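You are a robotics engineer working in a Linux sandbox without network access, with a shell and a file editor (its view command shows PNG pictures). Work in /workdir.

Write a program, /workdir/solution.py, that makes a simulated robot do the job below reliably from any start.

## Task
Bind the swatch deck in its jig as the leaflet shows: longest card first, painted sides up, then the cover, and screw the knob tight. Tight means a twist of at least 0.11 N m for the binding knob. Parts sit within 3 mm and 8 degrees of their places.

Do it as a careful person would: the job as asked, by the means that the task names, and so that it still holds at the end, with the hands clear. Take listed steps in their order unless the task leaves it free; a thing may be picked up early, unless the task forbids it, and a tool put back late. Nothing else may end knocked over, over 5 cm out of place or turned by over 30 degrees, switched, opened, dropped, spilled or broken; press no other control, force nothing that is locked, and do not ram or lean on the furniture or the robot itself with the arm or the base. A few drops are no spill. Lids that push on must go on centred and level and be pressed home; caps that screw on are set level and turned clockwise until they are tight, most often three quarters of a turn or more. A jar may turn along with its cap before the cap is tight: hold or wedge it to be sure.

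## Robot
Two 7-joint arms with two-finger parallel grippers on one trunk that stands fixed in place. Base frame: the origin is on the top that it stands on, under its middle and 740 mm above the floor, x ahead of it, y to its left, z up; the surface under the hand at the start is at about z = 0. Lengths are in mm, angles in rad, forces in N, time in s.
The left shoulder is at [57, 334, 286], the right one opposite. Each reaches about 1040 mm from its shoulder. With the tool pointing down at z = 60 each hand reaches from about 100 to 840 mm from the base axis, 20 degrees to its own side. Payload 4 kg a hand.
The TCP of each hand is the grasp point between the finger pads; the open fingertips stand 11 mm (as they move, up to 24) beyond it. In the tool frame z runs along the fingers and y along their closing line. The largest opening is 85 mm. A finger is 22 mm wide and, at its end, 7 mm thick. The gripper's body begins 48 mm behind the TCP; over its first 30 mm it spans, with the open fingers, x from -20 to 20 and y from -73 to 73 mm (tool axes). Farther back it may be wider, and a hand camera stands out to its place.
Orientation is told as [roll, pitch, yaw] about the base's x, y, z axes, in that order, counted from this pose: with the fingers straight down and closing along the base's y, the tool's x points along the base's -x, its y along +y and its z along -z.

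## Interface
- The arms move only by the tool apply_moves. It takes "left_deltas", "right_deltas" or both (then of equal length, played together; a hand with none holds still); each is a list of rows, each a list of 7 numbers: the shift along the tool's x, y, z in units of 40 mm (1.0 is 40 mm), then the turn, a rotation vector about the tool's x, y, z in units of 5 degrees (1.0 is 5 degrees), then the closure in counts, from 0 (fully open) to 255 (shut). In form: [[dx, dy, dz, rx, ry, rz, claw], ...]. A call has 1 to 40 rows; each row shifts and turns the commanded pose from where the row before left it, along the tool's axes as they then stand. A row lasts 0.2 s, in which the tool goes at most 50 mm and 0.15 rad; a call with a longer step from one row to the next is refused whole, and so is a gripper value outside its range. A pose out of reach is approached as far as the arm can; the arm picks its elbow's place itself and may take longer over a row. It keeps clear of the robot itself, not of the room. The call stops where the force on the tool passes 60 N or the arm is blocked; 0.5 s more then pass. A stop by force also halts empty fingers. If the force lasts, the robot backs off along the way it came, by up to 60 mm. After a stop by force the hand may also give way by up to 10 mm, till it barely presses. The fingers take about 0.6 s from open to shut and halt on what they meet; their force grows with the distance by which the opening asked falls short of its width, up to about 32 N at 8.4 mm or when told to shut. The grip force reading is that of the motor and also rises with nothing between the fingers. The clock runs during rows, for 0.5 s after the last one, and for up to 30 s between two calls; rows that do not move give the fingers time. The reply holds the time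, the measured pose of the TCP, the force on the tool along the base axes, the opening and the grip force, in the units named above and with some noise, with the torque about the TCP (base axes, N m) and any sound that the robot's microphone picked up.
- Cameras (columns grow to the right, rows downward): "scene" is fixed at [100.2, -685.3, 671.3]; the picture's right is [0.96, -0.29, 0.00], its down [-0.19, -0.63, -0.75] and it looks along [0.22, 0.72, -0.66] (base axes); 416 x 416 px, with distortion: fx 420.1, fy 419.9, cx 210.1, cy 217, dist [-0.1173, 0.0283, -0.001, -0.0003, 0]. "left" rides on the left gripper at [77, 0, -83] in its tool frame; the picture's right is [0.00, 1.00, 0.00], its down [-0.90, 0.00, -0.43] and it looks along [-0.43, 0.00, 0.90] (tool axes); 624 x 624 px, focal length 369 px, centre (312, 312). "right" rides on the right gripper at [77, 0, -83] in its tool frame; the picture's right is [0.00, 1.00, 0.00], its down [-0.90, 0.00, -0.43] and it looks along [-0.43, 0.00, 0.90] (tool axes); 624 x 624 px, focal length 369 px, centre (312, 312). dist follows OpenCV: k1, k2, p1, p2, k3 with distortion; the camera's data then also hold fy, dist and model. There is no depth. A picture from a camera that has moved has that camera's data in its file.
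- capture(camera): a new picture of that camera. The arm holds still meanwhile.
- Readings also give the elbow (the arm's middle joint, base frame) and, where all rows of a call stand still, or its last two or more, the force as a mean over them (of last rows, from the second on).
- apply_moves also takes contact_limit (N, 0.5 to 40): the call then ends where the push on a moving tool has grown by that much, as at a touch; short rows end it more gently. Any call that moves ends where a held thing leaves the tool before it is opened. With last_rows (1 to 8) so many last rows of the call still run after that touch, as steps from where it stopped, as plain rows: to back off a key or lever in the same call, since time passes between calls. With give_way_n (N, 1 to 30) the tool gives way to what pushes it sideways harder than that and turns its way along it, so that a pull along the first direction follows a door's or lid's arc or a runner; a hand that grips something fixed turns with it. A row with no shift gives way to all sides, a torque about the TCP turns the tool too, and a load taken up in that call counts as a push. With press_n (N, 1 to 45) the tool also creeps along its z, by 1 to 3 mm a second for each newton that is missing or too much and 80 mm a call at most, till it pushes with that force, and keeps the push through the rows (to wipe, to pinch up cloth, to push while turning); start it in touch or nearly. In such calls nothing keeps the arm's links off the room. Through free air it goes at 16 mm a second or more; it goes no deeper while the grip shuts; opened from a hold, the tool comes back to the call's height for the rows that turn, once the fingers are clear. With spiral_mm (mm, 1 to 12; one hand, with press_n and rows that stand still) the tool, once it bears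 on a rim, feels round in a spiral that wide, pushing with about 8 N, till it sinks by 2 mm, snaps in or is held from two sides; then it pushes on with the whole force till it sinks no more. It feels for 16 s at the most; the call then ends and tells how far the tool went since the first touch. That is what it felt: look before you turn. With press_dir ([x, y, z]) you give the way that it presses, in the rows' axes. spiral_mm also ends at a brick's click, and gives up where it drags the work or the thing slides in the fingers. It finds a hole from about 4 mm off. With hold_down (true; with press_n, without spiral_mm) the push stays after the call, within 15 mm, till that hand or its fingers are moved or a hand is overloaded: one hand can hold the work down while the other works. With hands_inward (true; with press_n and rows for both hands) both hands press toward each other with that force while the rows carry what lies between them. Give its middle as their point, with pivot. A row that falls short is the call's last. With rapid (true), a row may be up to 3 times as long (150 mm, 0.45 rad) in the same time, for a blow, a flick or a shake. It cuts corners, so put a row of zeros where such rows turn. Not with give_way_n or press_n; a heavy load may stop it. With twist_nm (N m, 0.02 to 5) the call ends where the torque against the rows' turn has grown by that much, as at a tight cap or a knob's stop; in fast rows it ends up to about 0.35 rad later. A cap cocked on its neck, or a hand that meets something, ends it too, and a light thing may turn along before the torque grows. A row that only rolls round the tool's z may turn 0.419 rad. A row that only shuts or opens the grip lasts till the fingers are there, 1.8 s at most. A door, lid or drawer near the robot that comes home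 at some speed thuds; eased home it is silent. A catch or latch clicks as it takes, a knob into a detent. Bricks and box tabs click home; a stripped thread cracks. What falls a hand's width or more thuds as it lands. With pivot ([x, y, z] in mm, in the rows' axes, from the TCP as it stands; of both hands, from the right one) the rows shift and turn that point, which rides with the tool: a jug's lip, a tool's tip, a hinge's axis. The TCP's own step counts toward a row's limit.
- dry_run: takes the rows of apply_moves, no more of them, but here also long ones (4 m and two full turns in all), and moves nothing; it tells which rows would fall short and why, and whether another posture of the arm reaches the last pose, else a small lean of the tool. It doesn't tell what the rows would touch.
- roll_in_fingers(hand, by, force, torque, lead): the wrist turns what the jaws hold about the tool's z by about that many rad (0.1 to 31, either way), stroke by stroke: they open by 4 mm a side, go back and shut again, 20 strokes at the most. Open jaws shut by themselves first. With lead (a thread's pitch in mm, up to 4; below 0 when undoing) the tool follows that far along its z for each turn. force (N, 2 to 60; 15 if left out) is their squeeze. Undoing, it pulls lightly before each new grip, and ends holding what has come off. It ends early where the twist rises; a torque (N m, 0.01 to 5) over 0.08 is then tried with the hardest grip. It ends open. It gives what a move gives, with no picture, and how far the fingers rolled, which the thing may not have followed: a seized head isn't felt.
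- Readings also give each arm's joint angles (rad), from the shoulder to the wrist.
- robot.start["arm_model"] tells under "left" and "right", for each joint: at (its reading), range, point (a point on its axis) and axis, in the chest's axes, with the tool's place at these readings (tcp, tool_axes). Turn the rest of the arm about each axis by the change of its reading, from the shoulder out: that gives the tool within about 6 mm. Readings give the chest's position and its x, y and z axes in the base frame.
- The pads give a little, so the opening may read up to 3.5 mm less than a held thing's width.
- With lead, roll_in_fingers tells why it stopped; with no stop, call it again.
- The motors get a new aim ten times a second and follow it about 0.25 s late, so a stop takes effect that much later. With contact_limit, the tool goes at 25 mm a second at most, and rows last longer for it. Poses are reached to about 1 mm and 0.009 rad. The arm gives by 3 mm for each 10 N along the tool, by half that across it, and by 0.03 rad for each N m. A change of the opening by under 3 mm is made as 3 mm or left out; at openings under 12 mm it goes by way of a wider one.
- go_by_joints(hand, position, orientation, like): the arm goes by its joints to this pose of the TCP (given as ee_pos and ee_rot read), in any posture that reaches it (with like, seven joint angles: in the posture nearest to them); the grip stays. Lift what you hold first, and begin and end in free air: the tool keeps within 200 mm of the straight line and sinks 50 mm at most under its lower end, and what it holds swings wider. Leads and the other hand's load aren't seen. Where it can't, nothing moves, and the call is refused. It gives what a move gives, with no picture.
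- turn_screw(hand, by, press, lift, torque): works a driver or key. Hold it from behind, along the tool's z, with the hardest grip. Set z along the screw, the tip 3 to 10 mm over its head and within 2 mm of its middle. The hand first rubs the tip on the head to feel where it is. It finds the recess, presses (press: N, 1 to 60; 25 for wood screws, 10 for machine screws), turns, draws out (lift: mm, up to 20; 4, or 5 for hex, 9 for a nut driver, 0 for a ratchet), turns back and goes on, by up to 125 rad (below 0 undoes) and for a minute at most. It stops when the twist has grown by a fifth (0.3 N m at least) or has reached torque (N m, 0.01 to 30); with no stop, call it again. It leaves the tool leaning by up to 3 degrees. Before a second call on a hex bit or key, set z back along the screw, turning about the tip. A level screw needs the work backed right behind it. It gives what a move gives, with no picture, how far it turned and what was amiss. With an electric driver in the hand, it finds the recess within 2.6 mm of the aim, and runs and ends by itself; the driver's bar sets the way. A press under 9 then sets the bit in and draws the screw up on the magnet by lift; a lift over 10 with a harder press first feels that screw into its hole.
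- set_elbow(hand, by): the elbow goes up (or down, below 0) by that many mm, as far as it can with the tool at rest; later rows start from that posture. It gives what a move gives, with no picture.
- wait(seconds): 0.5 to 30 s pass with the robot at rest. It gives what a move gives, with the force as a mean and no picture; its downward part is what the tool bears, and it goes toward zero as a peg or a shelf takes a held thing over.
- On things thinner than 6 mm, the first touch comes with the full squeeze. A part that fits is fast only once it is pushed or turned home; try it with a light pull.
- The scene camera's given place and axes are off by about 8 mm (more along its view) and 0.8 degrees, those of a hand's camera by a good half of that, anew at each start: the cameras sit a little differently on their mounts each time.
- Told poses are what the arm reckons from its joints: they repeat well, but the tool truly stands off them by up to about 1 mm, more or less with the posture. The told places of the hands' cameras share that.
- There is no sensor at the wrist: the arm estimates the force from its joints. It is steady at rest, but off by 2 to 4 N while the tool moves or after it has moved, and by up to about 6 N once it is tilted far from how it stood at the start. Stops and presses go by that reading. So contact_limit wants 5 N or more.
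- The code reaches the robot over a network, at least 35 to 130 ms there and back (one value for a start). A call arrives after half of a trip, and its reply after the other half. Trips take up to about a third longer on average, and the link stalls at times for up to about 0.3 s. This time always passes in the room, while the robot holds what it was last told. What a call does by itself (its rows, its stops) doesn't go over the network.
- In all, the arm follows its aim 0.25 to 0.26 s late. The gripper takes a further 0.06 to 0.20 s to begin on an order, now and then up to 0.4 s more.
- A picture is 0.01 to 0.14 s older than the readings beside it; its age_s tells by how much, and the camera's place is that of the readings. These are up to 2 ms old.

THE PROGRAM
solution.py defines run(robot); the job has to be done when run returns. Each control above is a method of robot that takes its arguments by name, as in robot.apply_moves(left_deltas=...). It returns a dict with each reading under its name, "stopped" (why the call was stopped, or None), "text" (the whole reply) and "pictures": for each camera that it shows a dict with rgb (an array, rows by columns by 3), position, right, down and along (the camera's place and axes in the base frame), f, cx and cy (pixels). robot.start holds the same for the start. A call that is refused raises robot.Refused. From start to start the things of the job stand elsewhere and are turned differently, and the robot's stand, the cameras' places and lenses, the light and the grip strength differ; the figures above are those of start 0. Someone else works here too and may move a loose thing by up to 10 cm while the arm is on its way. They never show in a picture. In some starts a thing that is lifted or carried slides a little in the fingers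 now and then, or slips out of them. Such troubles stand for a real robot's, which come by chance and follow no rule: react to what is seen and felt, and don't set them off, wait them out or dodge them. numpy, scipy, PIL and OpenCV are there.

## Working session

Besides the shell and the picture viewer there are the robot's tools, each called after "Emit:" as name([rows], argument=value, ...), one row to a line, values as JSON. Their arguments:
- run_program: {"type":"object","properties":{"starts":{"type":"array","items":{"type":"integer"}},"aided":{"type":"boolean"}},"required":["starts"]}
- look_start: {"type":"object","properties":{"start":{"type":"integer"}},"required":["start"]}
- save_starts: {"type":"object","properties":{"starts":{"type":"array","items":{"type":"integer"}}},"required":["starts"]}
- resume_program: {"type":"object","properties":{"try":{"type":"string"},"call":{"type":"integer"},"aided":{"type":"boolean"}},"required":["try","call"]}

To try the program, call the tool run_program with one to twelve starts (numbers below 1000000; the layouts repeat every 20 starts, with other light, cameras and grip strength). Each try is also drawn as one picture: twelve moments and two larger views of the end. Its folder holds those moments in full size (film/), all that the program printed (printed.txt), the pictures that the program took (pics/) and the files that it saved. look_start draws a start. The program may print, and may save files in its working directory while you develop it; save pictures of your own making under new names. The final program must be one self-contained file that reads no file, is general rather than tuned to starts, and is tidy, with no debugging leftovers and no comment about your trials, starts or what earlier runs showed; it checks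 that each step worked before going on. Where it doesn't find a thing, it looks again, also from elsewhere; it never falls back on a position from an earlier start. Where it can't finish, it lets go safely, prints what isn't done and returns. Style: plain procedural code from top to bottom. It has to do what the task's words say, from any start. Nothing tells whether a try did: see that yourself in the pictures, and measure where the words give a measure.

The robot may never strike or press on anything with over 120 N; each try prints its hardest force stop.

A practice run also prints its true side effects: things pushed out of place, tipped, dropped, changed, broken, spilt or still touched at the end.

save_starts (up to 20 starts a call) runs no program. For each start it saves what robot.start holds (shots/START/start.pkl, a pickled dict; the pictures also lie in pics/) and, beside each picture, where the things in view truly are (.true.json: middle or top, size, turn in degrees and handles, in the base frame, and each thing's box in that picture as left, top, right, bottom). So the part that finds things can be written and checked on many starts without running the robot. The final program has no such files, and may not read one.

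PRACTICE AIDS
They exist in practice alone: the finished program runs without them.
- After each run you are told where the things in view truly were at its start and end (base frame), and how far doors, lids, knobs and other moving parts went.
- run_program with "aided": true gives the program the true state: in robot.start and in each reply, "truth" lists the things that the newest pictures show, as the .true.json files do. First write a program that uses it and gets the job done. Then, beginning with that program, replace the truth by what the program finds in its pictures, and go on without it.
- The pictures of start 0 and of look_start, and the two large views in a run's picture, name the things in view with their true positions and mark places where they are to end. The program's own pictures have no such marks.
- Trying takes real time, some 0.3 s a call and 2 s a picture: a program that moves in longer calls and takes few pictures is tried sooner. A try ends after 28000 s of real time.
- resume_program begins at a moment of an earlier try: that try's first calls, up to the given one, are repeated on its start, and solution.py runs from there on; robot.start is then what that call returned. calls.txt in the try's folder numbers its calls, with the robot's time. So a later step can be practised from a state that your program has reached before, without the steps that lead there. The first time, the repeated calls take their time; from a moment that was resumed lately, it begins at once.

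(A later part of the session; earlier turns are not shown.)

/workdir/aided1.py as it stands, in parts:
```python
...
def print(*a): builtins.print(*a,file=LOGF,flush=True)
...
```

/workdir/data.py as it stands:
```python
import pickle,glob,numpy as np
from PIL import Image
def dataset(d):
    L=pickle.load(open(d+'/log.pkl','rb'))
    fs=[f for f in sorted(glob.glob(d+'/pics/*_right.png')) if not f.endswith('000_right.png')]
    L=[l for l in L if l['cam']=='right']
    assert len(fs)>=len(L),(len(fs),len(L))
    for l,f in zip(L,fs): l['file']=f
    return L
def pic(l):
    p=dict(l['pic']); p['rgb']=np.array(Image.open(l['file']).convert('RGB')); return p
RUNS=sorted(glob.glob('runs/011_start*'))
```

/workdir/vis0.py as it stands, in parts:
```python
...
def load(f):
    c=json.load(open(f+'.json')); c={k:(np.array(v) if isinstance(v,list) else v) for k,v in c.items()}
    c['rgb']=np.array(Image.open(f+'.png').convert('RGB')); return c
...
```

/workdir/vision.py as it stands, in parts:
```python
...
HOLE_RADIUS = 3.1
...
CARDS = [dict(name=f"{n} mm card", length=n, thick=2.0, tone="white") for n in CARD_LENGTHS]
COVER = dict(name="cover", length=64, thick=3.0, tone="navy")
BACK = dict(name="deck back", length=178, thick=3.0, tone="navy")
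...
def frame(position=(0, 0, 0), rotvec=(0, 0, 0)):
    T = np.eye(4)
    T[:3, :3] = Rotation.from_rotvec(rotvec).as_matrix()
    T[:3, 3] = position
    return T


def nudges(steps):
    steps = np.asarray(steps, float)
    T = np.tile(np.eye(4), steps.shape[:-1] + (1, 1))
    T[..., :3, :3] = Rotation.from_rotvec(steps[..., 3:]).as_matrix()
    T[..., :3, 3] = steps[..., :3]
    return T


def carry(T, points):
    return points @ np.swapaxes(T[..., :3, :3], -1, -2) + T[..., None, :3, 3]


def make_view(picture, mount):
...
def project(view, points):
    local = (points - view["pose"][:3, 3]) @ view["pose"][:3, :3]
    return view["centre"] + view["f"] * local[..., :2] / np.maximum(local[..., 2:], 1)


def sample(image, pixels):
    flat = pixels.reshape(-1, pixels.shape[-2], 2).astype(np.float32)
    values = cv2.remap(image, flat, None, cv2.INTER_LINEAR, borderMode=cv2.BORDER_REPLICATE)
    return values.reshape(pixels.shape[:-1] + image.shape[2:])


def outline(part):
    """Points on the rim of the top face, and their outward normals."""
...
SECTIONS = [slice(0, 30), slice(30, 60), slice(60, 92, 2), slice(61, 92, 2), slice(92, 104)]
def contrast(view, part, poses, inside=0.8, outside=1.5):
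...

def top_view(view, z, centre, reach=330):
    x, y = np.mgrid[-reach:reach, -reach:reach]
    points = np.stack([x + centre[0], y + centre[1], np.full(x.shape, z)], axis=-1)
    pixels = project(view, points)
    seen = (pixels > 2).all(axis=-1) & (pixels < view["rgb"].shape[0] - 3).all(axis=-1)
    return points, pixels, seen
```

View /workdir/m.png

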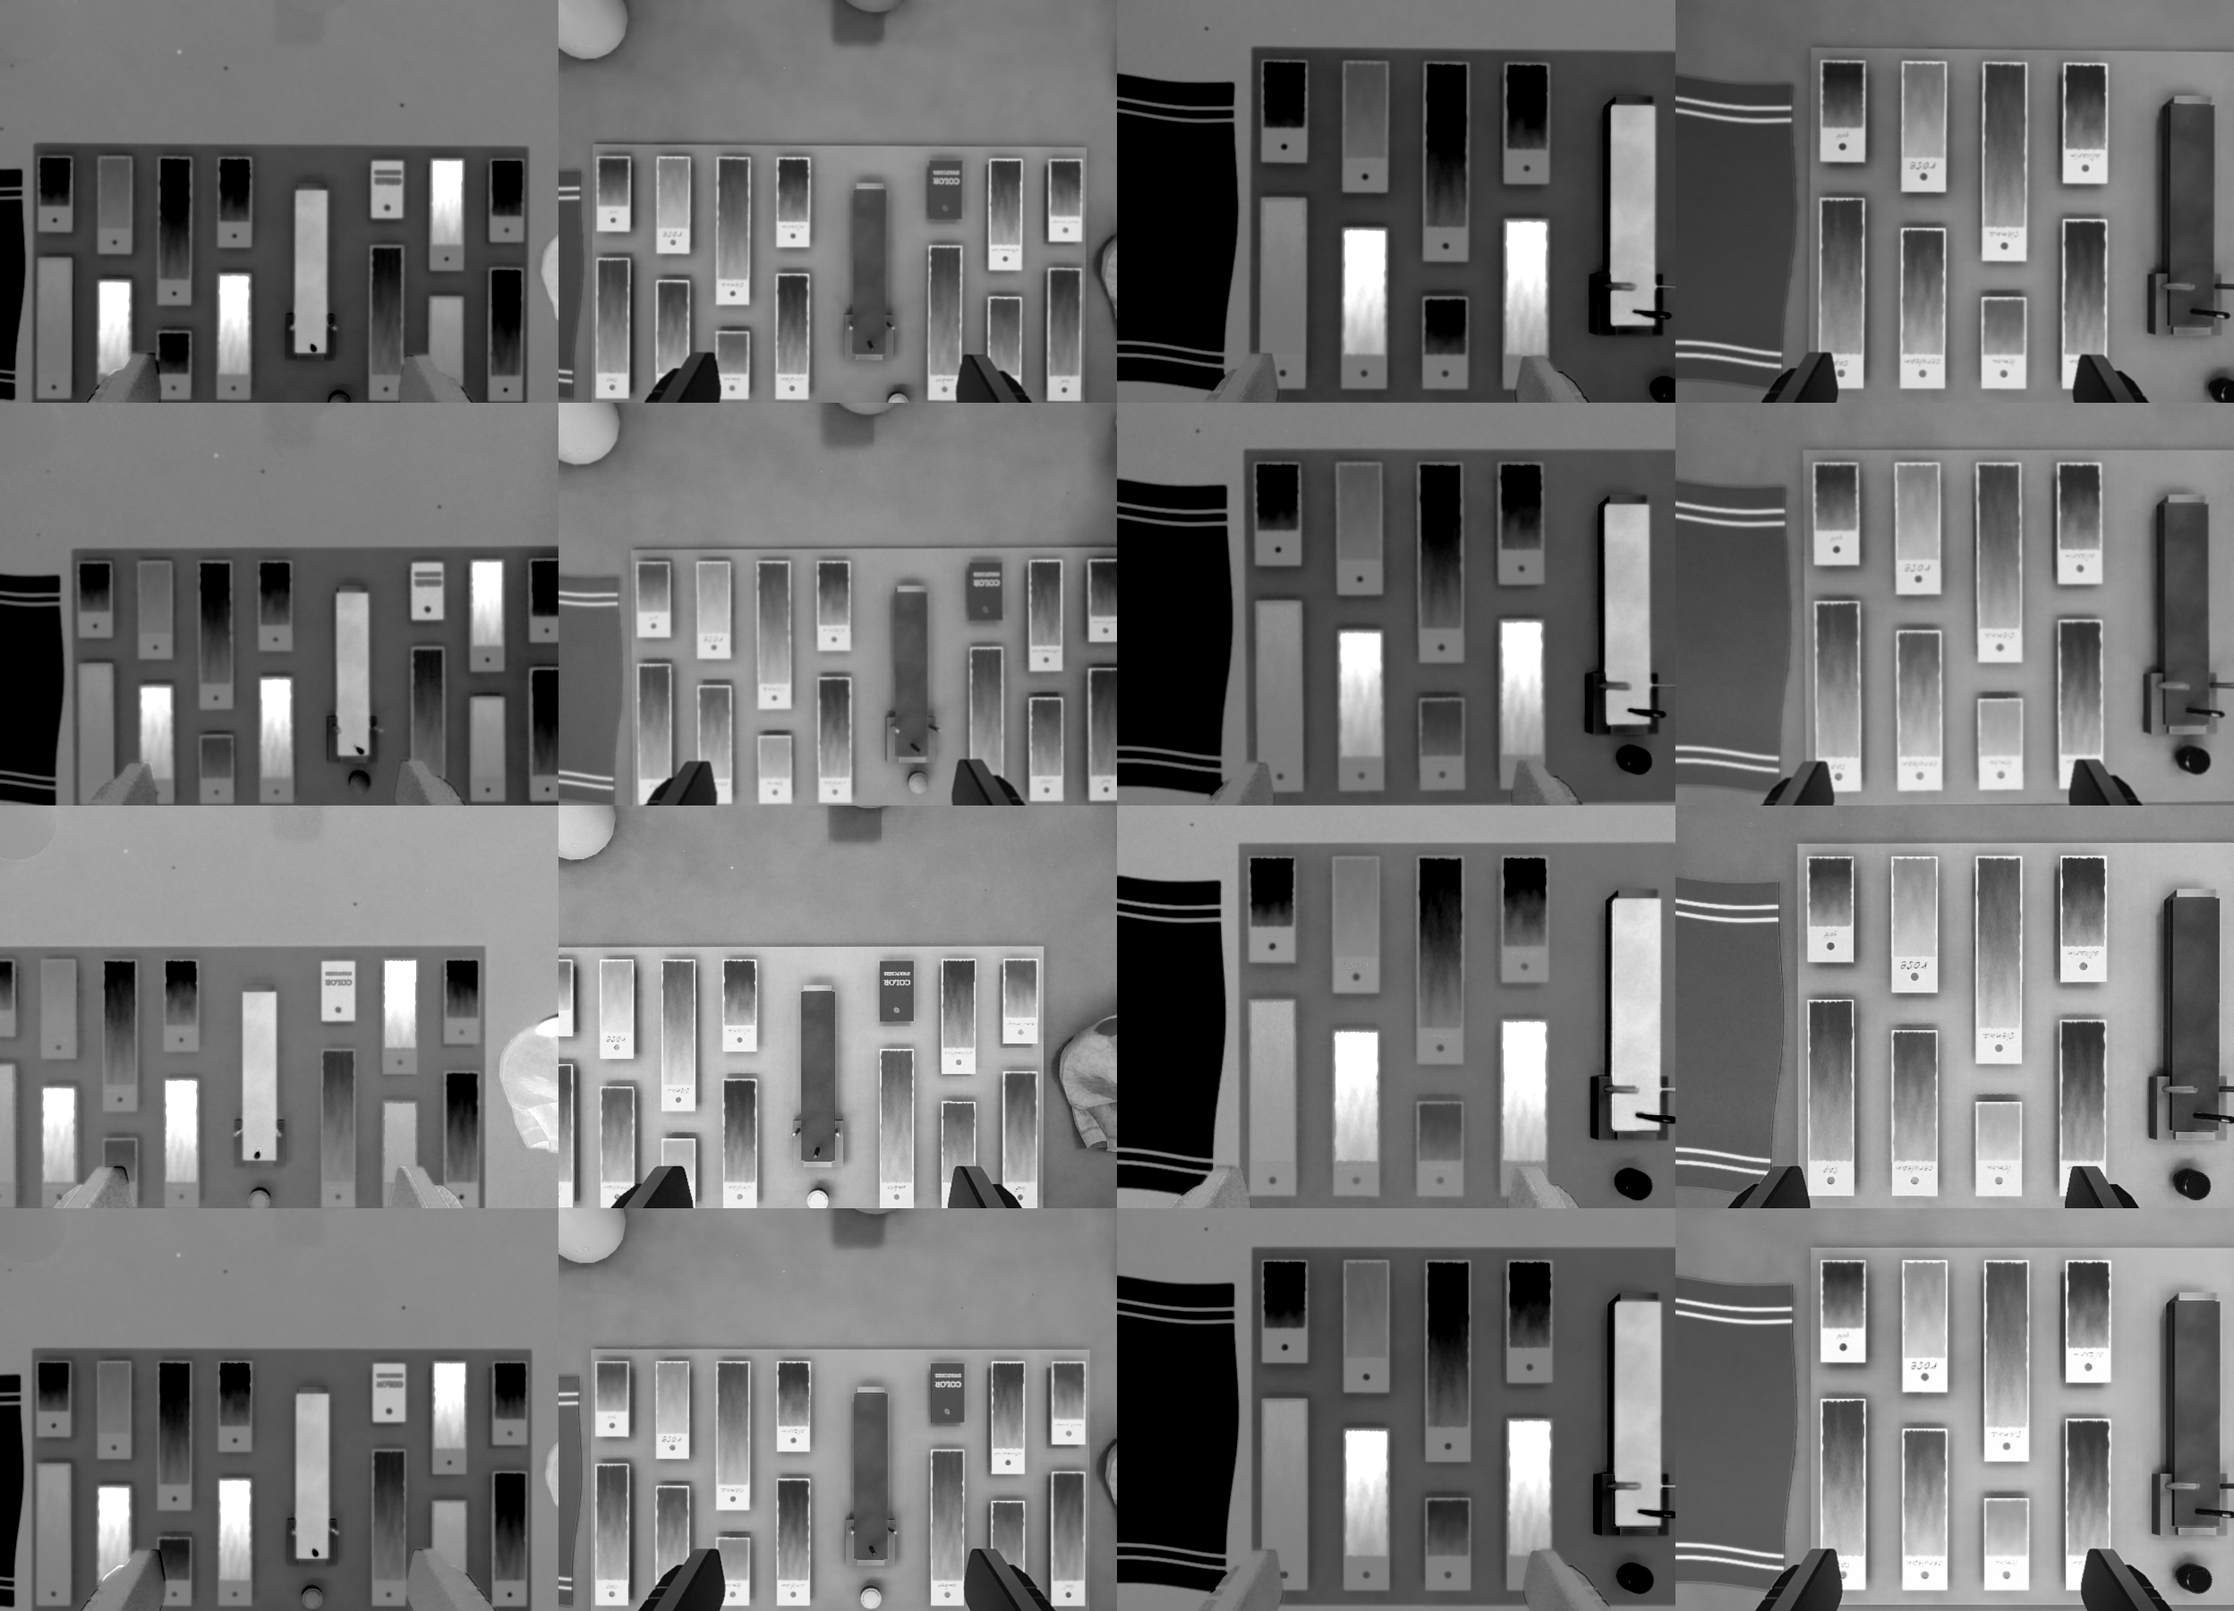

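```bash
cd /workdir && python3 - <<'E'
s=open('vision.py').read()
s=s[:s.index('def top_view')]
s+='''
def on_plane(view, pixels, z):
    rays = np.concatenate([(pixels - view["centre"]) / view["f"], np.ones(pixels.shape[:-1] + (1,))], axis=-1)
    rays = rays @ view["pose"][:3, :3].T
    eye = view["pose"][:3, 3]
    return eye + rays * ((z - eye[2]) / rays[..., 2:])


def top_view(view, z, reach=300):
    middle = on_plane(view, view["centre"] - [0, 60], z)
    x, y = np.mgrid[-reach:reach, -reach:reach]
    points = middle + np.stack([x, y, 0 * x], axis=-1)
    pixels = project(view, points)
    return points, pixels, (np.abs(pixels - view["centre"]) < view["centre"] - 2).all(axis=-1)


def ring(inner, outer):
    n = int(outer)
    radius = np.hypot(*np.mgrid[-n:n + 1, -n:n + 1])
    return ((radius >= inner) & (radius <= outer)).astype(np.uint8)


def robust_solve(matrix, values, scale):
    weights = np.ones(len(values))
    for _ in range(8):
        answer = np.linalg.lstsq(matrix * weights[:, None], values * weights, rcond=None)[0]
        weights = 1 / np.sqrt(1 + ((matrix @ answer - values) / scale) ** 2)
    return answer


def fit_disc(view, tone, centre, radius, reach):
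    angles = np.linspace(0, 2 * np.pi, 40, endpoint=False)
    spokes = np.column_stack([np.cos(angles), np.sin(angles), 0 * angles])
    for _ in range(2):
        radii = radius + np.linspace(-reach, reach, 61)
        profiles = sample(view[tone], project(view, centre + spokes[:, None] * radii[:, None]))
        slopes = ndimage.gaussian_filter1d(profiles, 3, axis=1, order=1, mode="nearest")
        found = radii[slopes.argmax(axis=1)]
        matrix = np.column_stack([spokes[:, :2], np.ones(len(angles))])
        answer = robust_solve(matrix, found, 0.15)
        centre = centre + [answer[0], answer[1], 0]
    return centre, answer[2], np.mean(np.abs(matrix @ answer - found) < 0.3)


def find_holes(view, tone, z):
    points, pixels, seen = top_view(view, z)
    flat = sample(view[tone], pixels)
    middle = cv2.filter2D(flat, -1, ring(0, 1.5) / ring(0, 1.5).sum())
    depth = cv2.erode(cv2.blur(flat, (3, 3)), ring(5.5, 7)) - middle
    peaks = (depth == cv2.dilate(depth, ring(0, 8))) & (depth > 15) & seen
    holes = []
    for point in points[peaks][np.argsort(-depth[peaks])][:30]:
        centre, radius, share = fit_disc(view, tone, point, HOLE_RADIUS, 2.0)
        if share > 0.5 and 2.0 < radius < 3.8:
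            holes.append(centre)
    return holes


def calibrate(views, z=15.5):
    sightings = []
    for view in views:
        for hole in find_holes(view, "white", z):
            sightings.append((view, project(view, hole), hole))
    spots = np.array([s[2] for s in sightings])
    same = np.linalg.norm(spots[:, None] - spots, axis=-1) < 25
    mean = same / same.sum(axis=1, keepdims=True)

    def scatter(step):
        mount = nudges(step)
        found = np.array([on_plane(dict(v, pose=v["told"] @ mount), pixel, z) for v, pixel, _ in sightings])
        return np.concatenate([(found - mean @ found)[:, :2].ravel(), 0.1 * step / [5, 5, 5, 0.01, 0.01, 0.01]])

    fit = least_squares(scatter, np.zeros(6), x_scale=[1, 1, 1, 0.003, 0.003, 0.003], loss="soft_l1", f_scale=0.3)
    return fit.x, fit.fun[:-6], len(sightings)
'''
open('vision.py','w').write(s)
E
cat > t2.py <<'E'
from data import *
from vision import *
import time
np.set_printoptions(precision=2,suppress=True,linewidth=200)
out={}
for d in RUNS+sorted(glob.glob('runs/007*')):
    L=dataset(d); t=time.time()
    ls=[l for l in L if l['tag'] in('survey','calib')]
    views=[make_view(pic(l),np.eye(4)) for l in ls]
    x,res,n=calibrate(views); out[d]=x
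    T={}
    for l in L[:3][::-1]: T.update(l['truth'])
    H=np.array([[t['centre'][0]+t['size'][1]/2-12,t['centre'][1]] for k,t in T.items() if 'card' in k])
    s=''
    for l in ls:
        v=make_view(pic(l),nudges(x)); h=np.array(find_holes(v,'white',15.5))[:,:2]
        D=h[:,None]-H; j=np.linalg.norm(D,axis=-1).argmin(1); e=D[np.arange(len(h)),j]; ok=np.linalg.norm(e,axis=1)<5
        s+=' %d/%d %s'%(ok.sum(),len(h),e[ok].mean(0).round(1))
    print(d[5:],x[:3],x[3:]*1000,'rms %.2f max %.2f n %d'%(res.std(),abs(res).max(),n),'%.1fs'%(time.time()-t)); print('     ',s)
pickle.dump(out,open('mounts.pkl','wb'))
E
python3 t2.py
```

```text
011_start0 [-1.07 -4.35  1.4 ] [ 4.36  4.21 -8.36] rms 1.42 max 7.12 n 47 1.1s
       6/9 [0.8 0.3] 6/6 [ 0.5 -0.1] 9/10 [-0.2 -0.3] 7/9 [ 0.2 -0.1] 5/5 [ 0.3 -0.2] 6/6 [0.2 0.2]
011_start10 [-0.62  5.77  4.82] [ 6.11 -3.74 -2.71] rms 0.29 max 1.19 n 47 1.0s
       7/7 [-1.  -0.4] 7/8 [-1.2 -0.6] 9/12 [-1.5 -0.9] 7/7 [-1.4 -0.8] 6/6 [-1.4 -1. ] 6/8 [-1.6 -1. ]
011_start11 [1.47 1.02 1.3 ] [-2.88 -5.74  7.03] rms 0.97 max 6.60 n 52 0.9s
       7/7 [-0.2 -0.1] 8/8 [-0.6 -0.1] 9/12 [-0.7 -0.3] 7/7 [-0.6 -0.1] 7/9 [-0.6 -0.4] 6/7 [-0.5 -0.3]
011_start12 [-0.21 -0.55 -0.34] [-8.55  9.38 -2.82] rms 2.25 max 11.84 n 44 1.1s
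       6/8 [0.4 1.3] 7/7 [0.1 1.2] 9/10 [-0.1  1.3] 7/7 [-0.2  1.1] 5/6 [-0.1  1.3] 5/5 [-0.1  1.3]
011_start4 [-0.22 -5.54  1.51] [-0.01 11.06  4.38] rms 1.14 max 8.91 n 49 1.1s
       7/9 [-0.7 -1. ] 7/7 [-0.6 -1.2] 9/11 [-0.7 -1.3] 7/8 [-0.5 -1.6] 5/5 [-0.4 -1.1] 8/8 [-0.4 -1.4]
011_start5 [ 6.52 -4.13 10.87] [ 2.88 -4.55  0.47] rms 0.28 max 1.89 n 45 1.1s
       7/8 [0.8 0.4] 5/5 [0.6 0.5] 9/10 [0.7 0.4] 7/8 [0.8 0.6] 5/6 [0.7 0.4] 7/9 [0.8 0.6]
011_start6 [-0.89 -5.47  0.3 ] [-0.06 -5.74  4.02] rms 1.52 max 11.18 n 49 1.2s
       6/6 [1.  0.7] 7/7 [0.6 1.4] 9/11 [1.4 0.5] 7/7 [1.  1.5] 8/9 [0.8 1. ] 7/9 [0.6 1.3]
011_start7 [-2.5  -0.51  3.84] [-2.48 -0.01 -1.06] rms 1.97 max 10.13 n 49 1.1s
       6/6 [ 0.2 -0.6] 7/7 [-0.1 -0.2] 9/10 [ 0.8 -0.1] 7/8 [ 0.3 -0.1] 5/6 [ 0.2 -0.8] 6/8 [ 0.4 -0.4]
011_start8 [-2.49 -5.76  4.45] [3.03 3.07 0.61] rms 1.37 max 8.93 n 48 1.1s
       6/7 [-1.3 -0.3] 5/5 [-1.3 -0.3] 9/12 [-1.2 -0.4] 7/7 [-1.1 -0.3] 8/8 [-1.4 -0.5] 6/7 [-1.3 -0.2]
011_start9 [ 0.53  2.78 -4.01] [ 5.45  5.14 -0.73] rms 1.40 max 7.48 n 49 1.1s
       6/7 [1.1 0.8] 7/8 [0.6 0.9] 9/11 [1.  0.8] 7/7 [0.9 0.9] 7/8 [0.8 0.6] 5/8 [0.7 0.9]
007_start1 [ 5.18 -5.36  1.68] [ 1.22 -5.62  5.15] rms 1.20 max 10.57 n 55 1.2s
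       8/9 [ 0.6 -0.5] 11/15 [0.8 0.2] 8/11 [ 0.8 -0.3] 6/6 [1. 0.] 9/9 [ 0.4 -0.2] 5/7 [0.9 0.1]
007_start14 [ 0.96 -0.32  5.12] [ 7.38 -0.92 -3.46] rms 1.24 max 8.68 n 53 1.1s
       11/16 [ 0.3 -0.7] 10/11 [ 0.2 -0.7] 7/9 [ 0.2 -0.5] 6/6 [ 0.3 -0.6] 5/5 [ 0.5 -0.8] 5/8 [ 0.  -0.7]
007_start2 [ 1.19  0.36 -7.35] [ 7.19 -4.91 -0.05] rms 0.19 max 0.44 n 56 1.2s
       8/9 [-0.6 -0.6] 13/14 [-0.2 -0.9] 9/11 [-0.5 -0.9] 7/7 [-0.  -0.8] 9/9 [-0.3 -0.8] 5/7 [ 0.1 -1.1]
007_start3 [ 3.09 -1.28  6.61] [0.87 0.97 4.23] rms 0.27 max 0.64 n 53 1.2s
       11/11 [-0.1 -0.1] 9/10 [0.1 0.6] 7/9 [0.1 0.3] 6/6 [0.  0.6] 9/9 [-0.1 -0. ] 5/6 [-0.3 -0.3]
```

```bash
cd /workdir && python3 - <<'E'
s=open('vision.py').read()
s=s[:s.index('def calibrate')]
s+='''
def calibrate(views, z=15.5):
    sightings = [(view, project(view, hole)) for view in views for hole in find_holes(view, "white", z)]

    def spots(step):
        mount = nudges(step)
        return np.array([on_plane(dict(view, pose=view["told"] @ mount), pixel, z)[:2] for view, pixel in sightings])

    def scatter(step):
        found = spots(step)
        return np.concatenate([(found - mean @ found).ravel(), step / [50, 50, 50, 0.1, 0.1, 0.1]])

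    step = np.zeros(6)
    for gap in (25, 4, 1.5):
        found = spots(step)
        same = np.linalg.norm(found[:, None] - found, axis=-1) < gap
        mean = same / same.sum(axis=1, keepdims=True)
        step = least_squares(scatter, step, x_scale=[1, 1, 1, 0.003, 0.003, 0.003], loss="soft_l1", f_scale=0.3).x
    return step, scatter(step)[:-6], np.sum(same.sum(axis=1) > 1)


def grid(*axes):
    return np.stack(np.meshgrid(*axes, indexing="ij"), axis=-1).reshape(-1, len(axes))


def match(view, part, poses):
    """How well the outline shows at each pose: all four edges have to, the hole helps."""
    sections = contrast(view, part, poses)
    return 0.6 * sections.mean(axis=-1) + 0.4 * sections[..., :4].min(axis=-1)


def best_pose(view, part, poses):
    scores = match(view, part, poses)
    return poses[scores.argmax()], scores.max()


def find_parts(view, parts, z):
    found = {}
    for tone in {part["tone"] for part in parts}:
        for hole in find_holes(view, tone, z):
            poses = frame(hole) @ nudges(grid([0], [0], [0], [0], [0], np.radians(np.arange(0, 360, 1.5))))
            rough = poses[contrast(view, dict(length=64, tone=tone), poses)[:, :3].mean(axis=1).argmax()]
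            poses = rough @ nudges(grid([-0.6, 0, 0.6], [-0.6, 0, 0.6], [0], [0], [0], np.radians(np.arange(-2.4, 2.5, 0.4))))
            fits = [(*best_pose(view, part, poses), part) for part in parts if part["tone"] == tone]
            pose, score, part = max(fits, key=lambda fit: fit[1])
            if score > found.get(part["name"], (None, 0.0))[1]:
                found[part["name"]] = pose, score
    return found


def fit_outline(view, part, pose, spread, tone=None):
    points, normals = outline(part)
    image = view[tone or part["tone"]]
    prior = pose
    step = np.zeros(6)
    for reach in (1.6, 1.0, 0.8):
        pose = prior @ nudges(step)
        eye = carry(np.linalg.inv(pose), view["pose"][None, :3, 3])
        sight = eye - points
        wall = part["thick"] * np.sum(sight * normals, axis=1) / sight[:, 2]
        offsets = np.linspace(-reach - 0.6, reach + 0.6, int(20 * reach) + 13)
        along = np.cross([0, 0, 1], normals)
        along[SECTIONS[4]] *= 0.3
        probes = points[:, None, None] + normals[:, None, None] * offsets[:, None] + along[:, None, None] * np.array([-0.8, 0, 0.8])[:, None, None]
        profiles = sample(image, project(view, carry(pose, probes.reshape(-1, len(offsets), 3)))).reshape(len(points), 3, -1).mean(axis=1)
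        slopes = -ndimage.gaussian_filter1d(profiles, 2, axis=1, order=1)[:, 6:-6] * 10
        peak = slopes.argmax(axis=1)
        good = (peak > 0) & (peak < slopes.shape[1] - 1) & (slopes.max(axis=1) > 10)
        usable = wall < 0.4
        good &= usable
        hits = project(view, carry(pose, points + normals * offsets[6:-6][peak][:, None]))[good]
        across = project(view, carry(pose, points + along)) - project(view, carry(pose, points))
        across = (across[:, ::-1] * [1, -1] / np.linalg.norm(across, axis=1, keepdims=True))[good]

        def misfit(step):
            seen = project(view, carry(prior @ nudges(step), points[good]))
            return np.concatenate([np.sum((seen - hits) * across, axis=1), step / spread])

        step = least_squares(misfit, step, x_scale=spread, loss="soft_l1", f_scale=0.5).x
    res = misfit(step)[:-6]
    return prior @ nudges(step), np.sum(np.abs(res) < 0.8) / usable.sum(), step
'''
open('vision.py','w').write(s)
E
cat > t3.py <<'E'
from data import *
from vision import *
import time
np.set_printoptions(precision=2,suppress=True,linewidth=200)
out={}
for d in RUNS+sorted(glob.glob('runs/007*')):
    L=dataset(d); t=time.time()
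    ls=[l for l in L if l['tag'] in('survey','calib')]
    views=[make_view(pic(l),np.eye(4)) for l in ls]
    x,res,n=calibrate(views); out[d]=x
    print(d[5:],x[:3],x[3:]*1000,'rms %.2f max %.2f n %d'%(res.std(),abs(res).max(),n),'%.1fs'%(time.time()-t))
    T={}
    for l in L[:3][::-1]: T.update(l['truth'])
    H={int(t['size'][1]):np.array([t['centre'][0]+t['size'][1]/2-12,t['centre'][1]]) for k,t in T.items() if 'card' in k or 'deck' in k}
    for l in [l for l in L if l['tag'] in ('survey','overview')]:
        v=make_view(pic(l),nudges(x)); t=time.time(); F=find_parts(v,CARDS+[COVER],16); F.update(find_parts(v,[BACK],21))
        s=''
        for p in [BACK]+CARDS+[COVER]:
            if p['name'] in F:
                P,sc=F[p['name']]; e=np.linalg.norm(P[:2,3]-H[p['length']]); a=np.degrees(np.arctan2(P[1,0],P[0,0]))
                s+=' %d:%.2f%s'%(p['length'],sc,'' if e<3 and abs(a)<1.5 else '(BAD)')
        print('    %.1fs'%(time.time()-t),s)
pickle.dump(out,open('mounts.pkl','wb'))
E
python3 t3.py
```

```text
011_start0 [-1.27 -4.    1.28] [ 5.24  4.88 -8.3 ] rms 0.21 max 0.66 n 39 0.6s
    0.5s  178:0.33(BAD) 170:0.91 162:0.99 154:0.99 146:0.99 138:1.00 122:1.00 106:1.00 98:0.99 90:0.98 82:0.99 74:0.78 64:0.91
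    0.3s  178:0.41(BAD) 162:1.00 130:1.00 106:1.00 98:1.00 82:1.00 74:1.00 64:0.51(BAD)
    0.3s  178:0.41(BAD) 170:1.00 146:1.00 122:1.00 114:1.00 98:0.48 90:1.00 64:0.95
011_start10 [-0.54  5.81  4.73] [ 6.26 -4.05 -2.41] rms 0.23 max 0.76 n 42 0.5s
    0.5s  178:0.88 170:0.99 162:0.99 154:0.48 146:0.88 138:0.99 130:0.99 122:1.00 114:0.81 106:1.00 98:0.99 90:0.99 82:0.48 64:0.93
    0.3s  178:0.37(BAD) 162:1.00 154:0.82 130:1.00 106:1.00 98:1.00 82:1.00 74:1.00 64:0.52(BAD)
    0.3s  178:0.39(BAD) 170:1.00 146:1.00 138:0.48 122:1.00 114:1.00 98:0.48 90:1.00 64:0.98
011_start11 [1.13 1.05 1.11] [-2.88 -4.64  6.78] rms 0.13 max 0.33 n 43 0.5s
    0.5s  178:0.40(BAD) 170:1.00 162:0.99 146:0.98 138:0.84 130:1.00 122:1.00 114:1.00 106:1.00 98:1.00 90:1.00 74:1.00 64:0.93
    0.3s  178:0.43(BAD) 162:1.00 154:0.83 130:1.00 106:1.00 98:1.00 82:1.00 74:1.00 64:0.57(BAD)
    0.4s  178:0.43(BAD) 170:1.00 162:0.48 146:0.76 122:1.00 114:0.85 98:1.00 90:1.00 74:0.48(BAD) 64:0.98
011_start12 [-0.21 -0.33 -0.37] [-8.    9.39 -2.89] rms 0.10 max 0.27 n 39 0.6s
    0.4s  178:0.33(BAD) 170:0.98 162:0.97 130:0.99 122:0.99 114:1.00 106:0.99 98:0.98 90:0.97 82:0.26(BAD) 64:0.84
    0.3s  178:0.37(BAD) 162:1.00 154:0.17(BAD) 130:1.00 114:0.23(BAD) 106:1.00 98:1.00 82:1.00 74:1.00 64:0.50(BAD)
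    0.3s  178:0.40(BAD) 170:1.00 162:0.99 146:1.00 122:1.00 98:1.00 90:1.00 74:1.00 64:0.95
011_start4 [-0.12 -5.37  1.48] [ 0.42 10.72  4.37] rms 0.14 max 0.43 n 41 0.6s
    0.4s  178:0.32(BAD) 162:0.97 146:0.48 138:0.98 122:0.99 114:1.00 106:0.99 98:0.98 90:0.48(BAD) 82:0.98 74:0.99 64:0.91
    0.3s  178:0.36(BAD) 162:1.00 154:0.82 130:1.00 122:0.16(BAD) 106:1.00 98:1.00 82:1.00 74:1.00 64:0.47(BAD)
    0.4s  178:0.37(BAD) 170:0.99 146:0.85 138:0.48 122:1.00 114:1.00 98:0.48 90:1.00 64:0.96
011_start5 [ 6.27 -4.13 10.74] [ 2.85 -3.63  0.05] rms 0.11 max 0.41 n 39 0.6s
    0.3s  178:0.31(BAD) 170:0.99 162:0.99 138:0.90 122:0.97 106:1.00 98:0.99 90:0.99 64:0.96
    0.3s  178:0.33(BAD) 162:1.00 154:1.00 130:1.00 106:1.00 98:1.00 82:1.00 74:1.00 64:0.51(BAD)
    0.3s  178:0.36(BAD) 170:1.00 146:0.99 122:0.98 114:1.00 90:0.99 64:0.98
011_start6 [-1.09 -5.54  0.18] [-0.31 -5.07  4.1 ] rms 0.32 max 0.75 n 45 0.6s
    0.4s  178:0.33(BAD) 170:0.99 162:0.98 146:1.00 138:0.98 130:0.99 122:1.00 114:1.00 106:1.00 98:0.99 90:0.99 74:0.99 64:0.93
    0.3s  178:0.36(BAD) 162:1.00 130:1.00 106:1.00 98:1.00 82:1.00 74:1.00 64:0.50(BAD)
    0.3s  178:0.39(BAD) 170:1.00 146:1.00 138:0.48 122:1.00 114:1.00 98:0.48 90:1.00 64:0.98
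011_start7 [-2.62 -0.51  3.76] [-2.37  0.2  -1.41] rms 0.28 max 0.65 n 44 0.5s
    0.5s  178:0.37(BAD) 170:0.99 162:1.00 154:0.99 146:1.00 138:0.98 130:0.57(BAD) 122:1.00 106:1.00 98:0.99 90:0.99 82:1.00 74:0.14(BAD) 64:0.95
    0.4s  178:0.39(BAD) 162:1.00 130:1.00 106:1.00 98:1.00 82:1.00 74:1.00 64:0.56(BAD)
    0.4s  178:0.39(BAD) 170:1.00 146:1.00 138:0.48 122:1.00 114:1.00 98:0.48 90:0.99 64:0.98
011_start8 [-2.56 -5.63  4.44] [3.39 3.22 0.71] rms 0.11 max 0.31 n 41 0.6s
    0.6s  178:0.65 170:1.00 162:0.99 154:0.48 146:1.00 138:0.95 130:0.98 122:0.96 114:1.00 106:1.00 98:1.00 90:1.00 82:0.48 74:1.00 64:0.95
    0.4s  178:0.37(BAD) 162:1.00 130:1.00 106:1.00 98:1.00 82:1.00 74:1.00 64:0.54(BAD)
    0.3s  178:0.39(BAD) 170:1.00 146:1.00 122:1.00 114:1.00 90:1.00 64:0.98
011_start9 [ 0.31  2.96 -4.16] [ 5.87  5.9  -1.06] rms 0.12 max 0.37 n 43 0.6s
    0.5s  178:0.84 170:1.00 162:0.99 154:0.48 146:1.00 138:0.99 130:1.00 122:1.00 106:1.00 98:0.99 90:0.99 82:0.48 64:0.94
    0.3s  178:0.37(BAD) 170:0.15(BAD) 162:1.00 130:1.00 106:1.00 98:1.00 82:1.00 74:1.00 64:0.53(BAD)
    0.4s  178:0.37(BAD) 170:1.00 146:0.99 138:0.48 122:1.00 114:1.00 98:0.48 90:1.00 82:0.14(BAD) 64:0.98
007_start1 [ 4.95 -5.37  1.55] [ 1.16 -4.86  4.84] rms 0.17 max 0.45 n 47 0.7s
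    0.4s  178:0.34(BAD) 154:0.94 138:0.92 130:0.93 98:0.59(BAD) 90:0.20(BAD) 74:0.93 64:0.45(BAD)
    0.5s  178:0.37(BAD) 170:0.97 154:0.84 146:0.98 138:0.80 114:0.99 106:0.22(BAD) 90:0.55(BAD) 82:0.52(BAD) 74:0.91 64:0.47
007_start14 [ 0.87 -0.25  5.15] [ 7.54 -0.79 -3.36] rms 0.16 max 0.64 n 42 0.6s
    0.6s  178:0.36(BAD) 170:0.99 162:0.99 154:0.98 138:0.97 130:0.95 122:0.31(BAD) 114:1.00 106:1.00 98:1.00 90:0.48(BAD) 82:1.00 74:0.96 64:0.95
    0.4s  178:0.36(BAD) 170:0.99 162:0.98 146:1.00 138:0.96 130:0.89 122:1.00 114:1.00 98:0.99 90:1.00 74:0.97 64:0.92
007_start2 [ 1.19  0.36 -7.35] [ 7.19 -4.91 -0.05] rms 0.19 max 0.44 n 54 0.6s
    0.3s  178:0.32(BAD) 162:1.00 154:0.99 138:0.99 130:0.99 114:0.26(BAD) 106:1.00 98:1.00 82:1.00 74:0.99 64:0.44(BAD)
    0.5s  178:0.34(BAD) 170:1.00 162:1.00 154:0.99 146:1.00 138:0.99 130:1.00 122:1.00 114:1.00 106:1.00 98:1.00 90:1.00 82:0.82 74:0.99 64:0.95
007_start3 [ 3.09 -1.28  6.61] [0.87 0.97 4.23] rms 0.27 max 0.64 n 46 0.5s
    0.5s  178:0.37(BAD) 170:0.99 162:1.00 154:0.99 138:0.99 130:1.00 122:1.00 114:1.00 106:1.00 98:1.00 90:0.21(BAD) 82:1.00 74:1.00 64:0.96
    0.5s  178:0.35(BAD) 170:0.99 162:0.28(BAD) 146:1.00 138:0.99 130:0.60(BAD) 122:1.00 114:1.00 98:1.00 90:1.00 74:0.99 64:0.93
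```

```bash
cd /workdir && cat > t4.py <<'E'
from data import *
from vision import *
import time,sys
np.set_printoptions(precision=1,suppress=True,linewidth=200)
M=pickle.load(open('mounts.pkl','rb'))
rng=np.random.default_rng(0)
def true_pose(t):
    a=np.radians(t['yaw']+90); P=frame(rotvec=[0,0,a]); P[:3,3]=np.array(t['centre'])+P[:3,0]*(t['size'][1]/2-12); P[2,3]=np.mean(t['foot_top_z'])+t['size'][2]/2; return P
def held(v,part,P):
    back=max(part['length']/2-12,38)
    steps=grid(np.arange(-3,3.1,0.75),[0],np.arange(-6,3.1,0.75),[0],np.radians(np.arange(-12,12.1,1.0)),[0])
    P,sc=best_pose(v,part,P@frame([-back,0,0])@nudges(steps)@frame([back,0,0]))
    P,share,step=fit_outline(v,part,P,np.array([2,2,2,.05,.05,.03]))
    return P,share,sc
D=[]
for d in RUNS[:2]+RUNS[4:]+sorted(glob.glob('runs/007*')):
    L=dataset(d); x=M[d]
    for i,l in enumerate(L):
        if not l['tag'].startswith('beside'): continue
        n=l['tag'][7:]; r=[]
        for ll in (l,L[i+1]):
            t=ll['truth'][n]; part=[p for p in CARDS+[COVER] if p['length']==t['size'][1]][0]
            v=make_view(pic(ll),nudges(x)); P0=true_pose(t)
            P,share,sc=held(v,part,P0); r.append((P,share,sc,v,P0))
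        (A,s1,c1,v1,P01),(B,s2,c2,v2,P02)=r
        A2=v2['pose']@np.linalg.inv(v1['pose'])@A
        dd=B[:3,3]-A2[:3,3]; e=B[:3,3]-P02[:3,3]; ang=Rotation.from_matrix(B[:3,:3]).as_euler('xyz',degrees=True)
        D.append((part['length'],*dd,s1,s2,c1,c2))
        if len(sys.argv)>1 and sys.argv[1] in d or np.abs(dd).max()>0.6: print(d[5:],part['length'],'diff',dd,'vs truth',e,'rpy',ang,'true tilt',t['tilt'],'share %.2f %.2f score %.2f %.2f'%(s1,s2,c1,c2))
D=np.array(D); np.set_printoptions(precision=2)
for Lc in sorted(set(D[:,0])): m=D[:,0]==Lc; print(Lc,np.median(D[m,1:4],0),np.median(abs(D[m,1:4]),0),D[m,4:].min(0))
E
python3 t4.py 011_start0
```

```text
011_start0 170 diff [-0.1  0.   0. ] vs truth [-0.5  0.2 -0.5] rpy [-2.6  0.1 -0. ] true tilt 3 share 0.92 0.91 score 0.85 0.99
011_start0 162 diff [-0.1  0.   0. ] vs truth [-0.   0.1 -0.7] rpy [-1.8  0.1 -0. ] true tilt 2 share 0.92 0.92 score 1.00 0.99
011_start0 154 diff [0. 0. 0.] vs truth [-0.3 -0.6 -0.4] rpy [-1.3  0.1 -0. ] true tilt 2 share 0.92 0.91 score 0.99 0.87
011_start0 146 diff [-0.   0.   0.1] vs truth [-0.   0.  -0.6] rpy [-1.6 -0.1  0.1] true tilt 2 share 0.90 0.90 score 0.97 0.98
011_start0 138 diff [-0.   0.   0.1] vs truth [ 0.3 -0.3 -1. ] rpy [-2.2  0.1 -0.1] true tilt 3 share 0.90 0.89 score 0.99 0.97
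011_start0 130 diff [-0.1  0.   0.2] vs truth [ 0.   0.1 -0.4] rpy [-2.  -0.3  0.3] true tilt 2 share 0.90 0.88 score 1.00 0.95
011_start0 122 diff [-0.2  0.   0.2] vs truth [-0.6  0.4  0.3] rpy [-2.1 -0.4  0. ] true tilt 2 share 0.90 0.85 score 0.99 0.99
011_start0 114 diff [-0.3  0.   0.2] vs truth [-0.4  0.2 -0.2] rpy [-2.7 -0.1 -0.1] true tilt 3 share 0.84 0.84 score 0.99 0.99
011_start0 106 diff [ 0.3  0.1 -0.2] vs truth [-0.2  0.4 -0.2] rpy [-1.6 -0.2 -0. ] true tilt 2 share 0.75 0.82 score 0.99 0.96
011_start0 98 diff [-0.1  0.1  0.1] vs truth [-0.8 -0.5 -0.1] rpy [-1.3 -0.3 -0. ] true tilt 1 share 0.82 0.82 score 1.00 0.87
011_start0 90 diff [-0.3  0.   0.2] vs truth [-0.5 -0.3 -0.6] rpy [ 1.1 -0.2  0.1] true tilt 1 share 0.81 0.78 score 0.94 0.95
011_start0 82 diff [ 0.   0.  -0.1] vs truth [-0.5 -0.1 -0.3] rpy [-2.  -0.3  0. ] true tilt 2 share 0.75 0.75 score 0.94 0.96
011_start0 74 diff [ 0.1  0.  -0.1] vs truth [-1.  -0.3 -0.6] rpy [-1.9 -1.2 -0.1] true tilt 2 share 0.77 0.73 score 0.95 0.95
011_start0 64 diff [-0.7  0.1  0.3] vs truth [ 0.8 -0.3 -1.7] rpy [-0.   0.2  0.5] true tilt 2 share 0.73 0.61 score 0.83 0.77
011_start10 162 diff [-2.9 -0.   0.9] vs truth [-3.7 -1.2  0.6] rpy [ 2.2 -0.4  0.1] true tilt 2 share 0.61 0.85 score 0.54 0.50
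011_start10 64 diff [-0.9 -0.2  0.3] vs truth [-1.  -1.1 -1.2] rpy [ 1.9 -0.3 -0.6] true tilt 2 share 0.69 0.64 score 0.74 0.74
011_start4 154 diff [ 0.8 -0.1 -1.2] vs truth [-0.3 -1.2 -1. ] rpy [ 1.7  0.3 -0. ] true tilt 2 share 0.62 0.92 score 0.44 0.57
011_start4 122 diff [ 4.5 -0.6 -3.2] vs truth [-0.9 -1.  -0.3] rpy [ 1.1 -0.2 -0.1] true tilt 1 share 0.55 0.84 score 0.42 0.67
011_start4 114 diff [-2.   0.5  2.3] vs truth [-2.9 -1.4  1.6] rpy [ 2.   3.2 -0.6] true tilt 3 share 0.86 0.51 score 0.43 0.37
011_start4 98 diff [-2.7  0.4  2.3] vs truth [-2.7 -1.2  1.8] rpy [ 0.7  1.4 -0.3] true tilt 1 share 0.78 0.49 score 0.53 0.37
011_start4 90 diff [-3.5  0.7  3.2] vs truth [-4.  -1.2  2.9] rpy [ 2.5  2.5 -0.5] true tilt 3 share 0.82 0.47 score 0.69 0.38
011_start4 74 diff [ 3.7 -0.6 -3.2] vs truth [-0.  -1.1 -0.7] rpy [ 1.9 -0.6 -0.1] true tilt 2 share 0.43 0.69 score 0.47 0.80
011_start5 64 diff [ 1.1  0.1 -0.3] vs truth [ 0.8  0.8 -0.7] rpy [-0.4 -1.   0.1] true tilt 0 share 0.75 0.73 score 0.78 0.80
011_start6 146 diff [-0.1  0.1 -0.7] vs truth [0.6 0.7 2.9] rpy [0.7 0.2 0. ] true tilt 0 share 0.90 0.91 score 0.94 0.84
011_start6 64 diff [ 0.8  0.1 -0.4] vs truth [ 1.2  0.5 -0.4] rpy [-1.  -1.3 -1. ] true tilt 2 share 0.81 0.75 score 0.78 0.83
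011_start7 64 diff [ 5.7  0.2 -1.1] vs truth [ 5.  -0.9 -1.5] rpy [-0.3 -0.7  0.6] true tilt 2 share 0.77 0.80 score 0.82 0.73
011_start8 64 diff [ 3.   0.2 -1. ] vs truth [ 0.7 -0.5 -1.2] rpy [-1.2  0.4  0.2] true tilt 2 share 0.82 0.82 score 0.78 0.84
011_start9 106 diff [ 0.6  0.2 -1.9] vs truth [ 0.2  0.3 -2.1] rpy [0.3 2.6 0.1] true tilt 3 share 0.64 0.85 score 0.55 0.96
007_start1 170 diff [ 0.  -0.1  0.8] vs truth [0.5 0.3 0.2] rpy [ 0.2 -0.1 -0. ] true tilt 2 share 0.90 0.87 score 0.80 0.92
007_start1 98 diff [-0.2 -0.1 -4.7] vs truth [1.1 0.7 0.2] rpy [ 0.1 -0.   0.1] true tilt 0 share 0.77 0.76 score 0.70 0.78
007_start1 64 diff [ 1.8  0.  -0.3] vs truth [ 2.8  0.3 -1. ] rpy [-1.1 -0.2 -0.2] true tilt 1 share 0.71 0.77 score 0.81 0.83
007_start14 170 diff [-0.1 -0.1  1.3] vs truth [ 0.2 -1.   1.1] rpy [-0.4 -0.5  0. ] true tilt 2 share 0.87 0.87 score 0.96 0.54
007_start14 64 diff [ 2.   0.4 -0.4] vs truth [ 2.1  0.4 -1.4] rpy [-2.3  0.1  0.4] true tilt 2 share 0.77 0.60 score 0.69 0.78
007_start2 82 diff [-0.2  0.1 -0.9] vs truth [-0.2 -1.4 -0.5] rpy [-0.6  0.1  0. ] true tilt 1 share 0.79 0.77 score 0.51 0.39
007_start2 74 diff [ 0.6  0.  -0.4] vs truth [-0.1 -0.7 -0.5] rpy [-1.  -0.2 -0.2] true tilt 1 share 0.77 0.76 score 0.55 0.85
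007_start2 64 diff [ 3.1  0.1 -1.9] vs truth [ 2.9 -1.3 -2.8] rpy [ 1.2  2.4 -0.5] true tilt 1 share 0.83 0.83 score 0.66 0.72
64.0 [ 0.96  0.12 -0.33] [0.98 0.17 0.33] [0.59 0.6  0.37 0.4 ]
74.0 [ 0.13  0.   -0.08] [0.19 0.01 0.13] [0.43 0.64 0.47 0.52]
82.0 [-0.01  0.    0.01] [0.04 0.01 0.05] [0.73 0.72 0.36 0.32]
90.0 [-0.06  0.    0.05] [0.07 0.02 0.08] [0.77 0.47 0.56 0.38]
98.0 [-0.05  0.    0.02] [0.11 0.02 0.1 ] [0.77 0.49 0.53 0.37]
106.0 [-0.02 -0.   -0.02] [0.06 0.02 0.07] [0.49 0.49 0.32 0.42]
114.0 [-0.09  0.01  0.07] [0.12 0.02 0.1 ] [0.82 0.51 0.43 0.37]
122.0 [-0.04  0.03  0.06] [0.09 0.04 0.07] [0.55 0.82 0.42 0.65]
130.0 [-0.08  0.01  0.04] [0.08 0.02 0.04] [0.85 0.85 0.57 0.45]
138.0 [-0.   -0.   -0.02] [0.03 0.01 0.06] [0.52 0.89 0.36 0.46]
146.0 [-0.03  0.02  0.05] [0.03 0.03 0.05] [0.89 0.86 0.62 0.59]
154.0 [-0.    0.01  0.01] [0.01 0.03 0.03] [0.58 0.71 0.44 0.34]
162.0 [-0.04  0.01  0.02] [0.04 0.03 0.03] [0.61 0.85 0.54 0.42]
170.0 [-0.03  0.    0.05] [0.03 0.02 0.05] [0.87 0.86 0.6  0.48]
```

```bash
cd /workdir && python3 - <<'E'
from data import *
ims=[]
for d in ['runs/011_start0','runs/011_start7','runs/007_start14','runs/007_start2']:
    L=dataset(d)
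    for t in ('beside deck','hover deck'):
        l=[l for l in L if l['tag'].startswith(t)][0]
        a=np.array(Image.open(l['file']).convert('RGB').crop((232,340,392,540))).astype(float)
        ims.append(Image.fromarray((255*(a/255)**0.7).astype(np.uint8)).resize((480,600),Image.BICUBIC))
W=Image.new('RGB',(480*4,1200))
for i,m in enumerate(ims): W.paste(m,(480*(i//2),600*(i%2)))
W.save('m.png')
E
```

```text
(no output)
```

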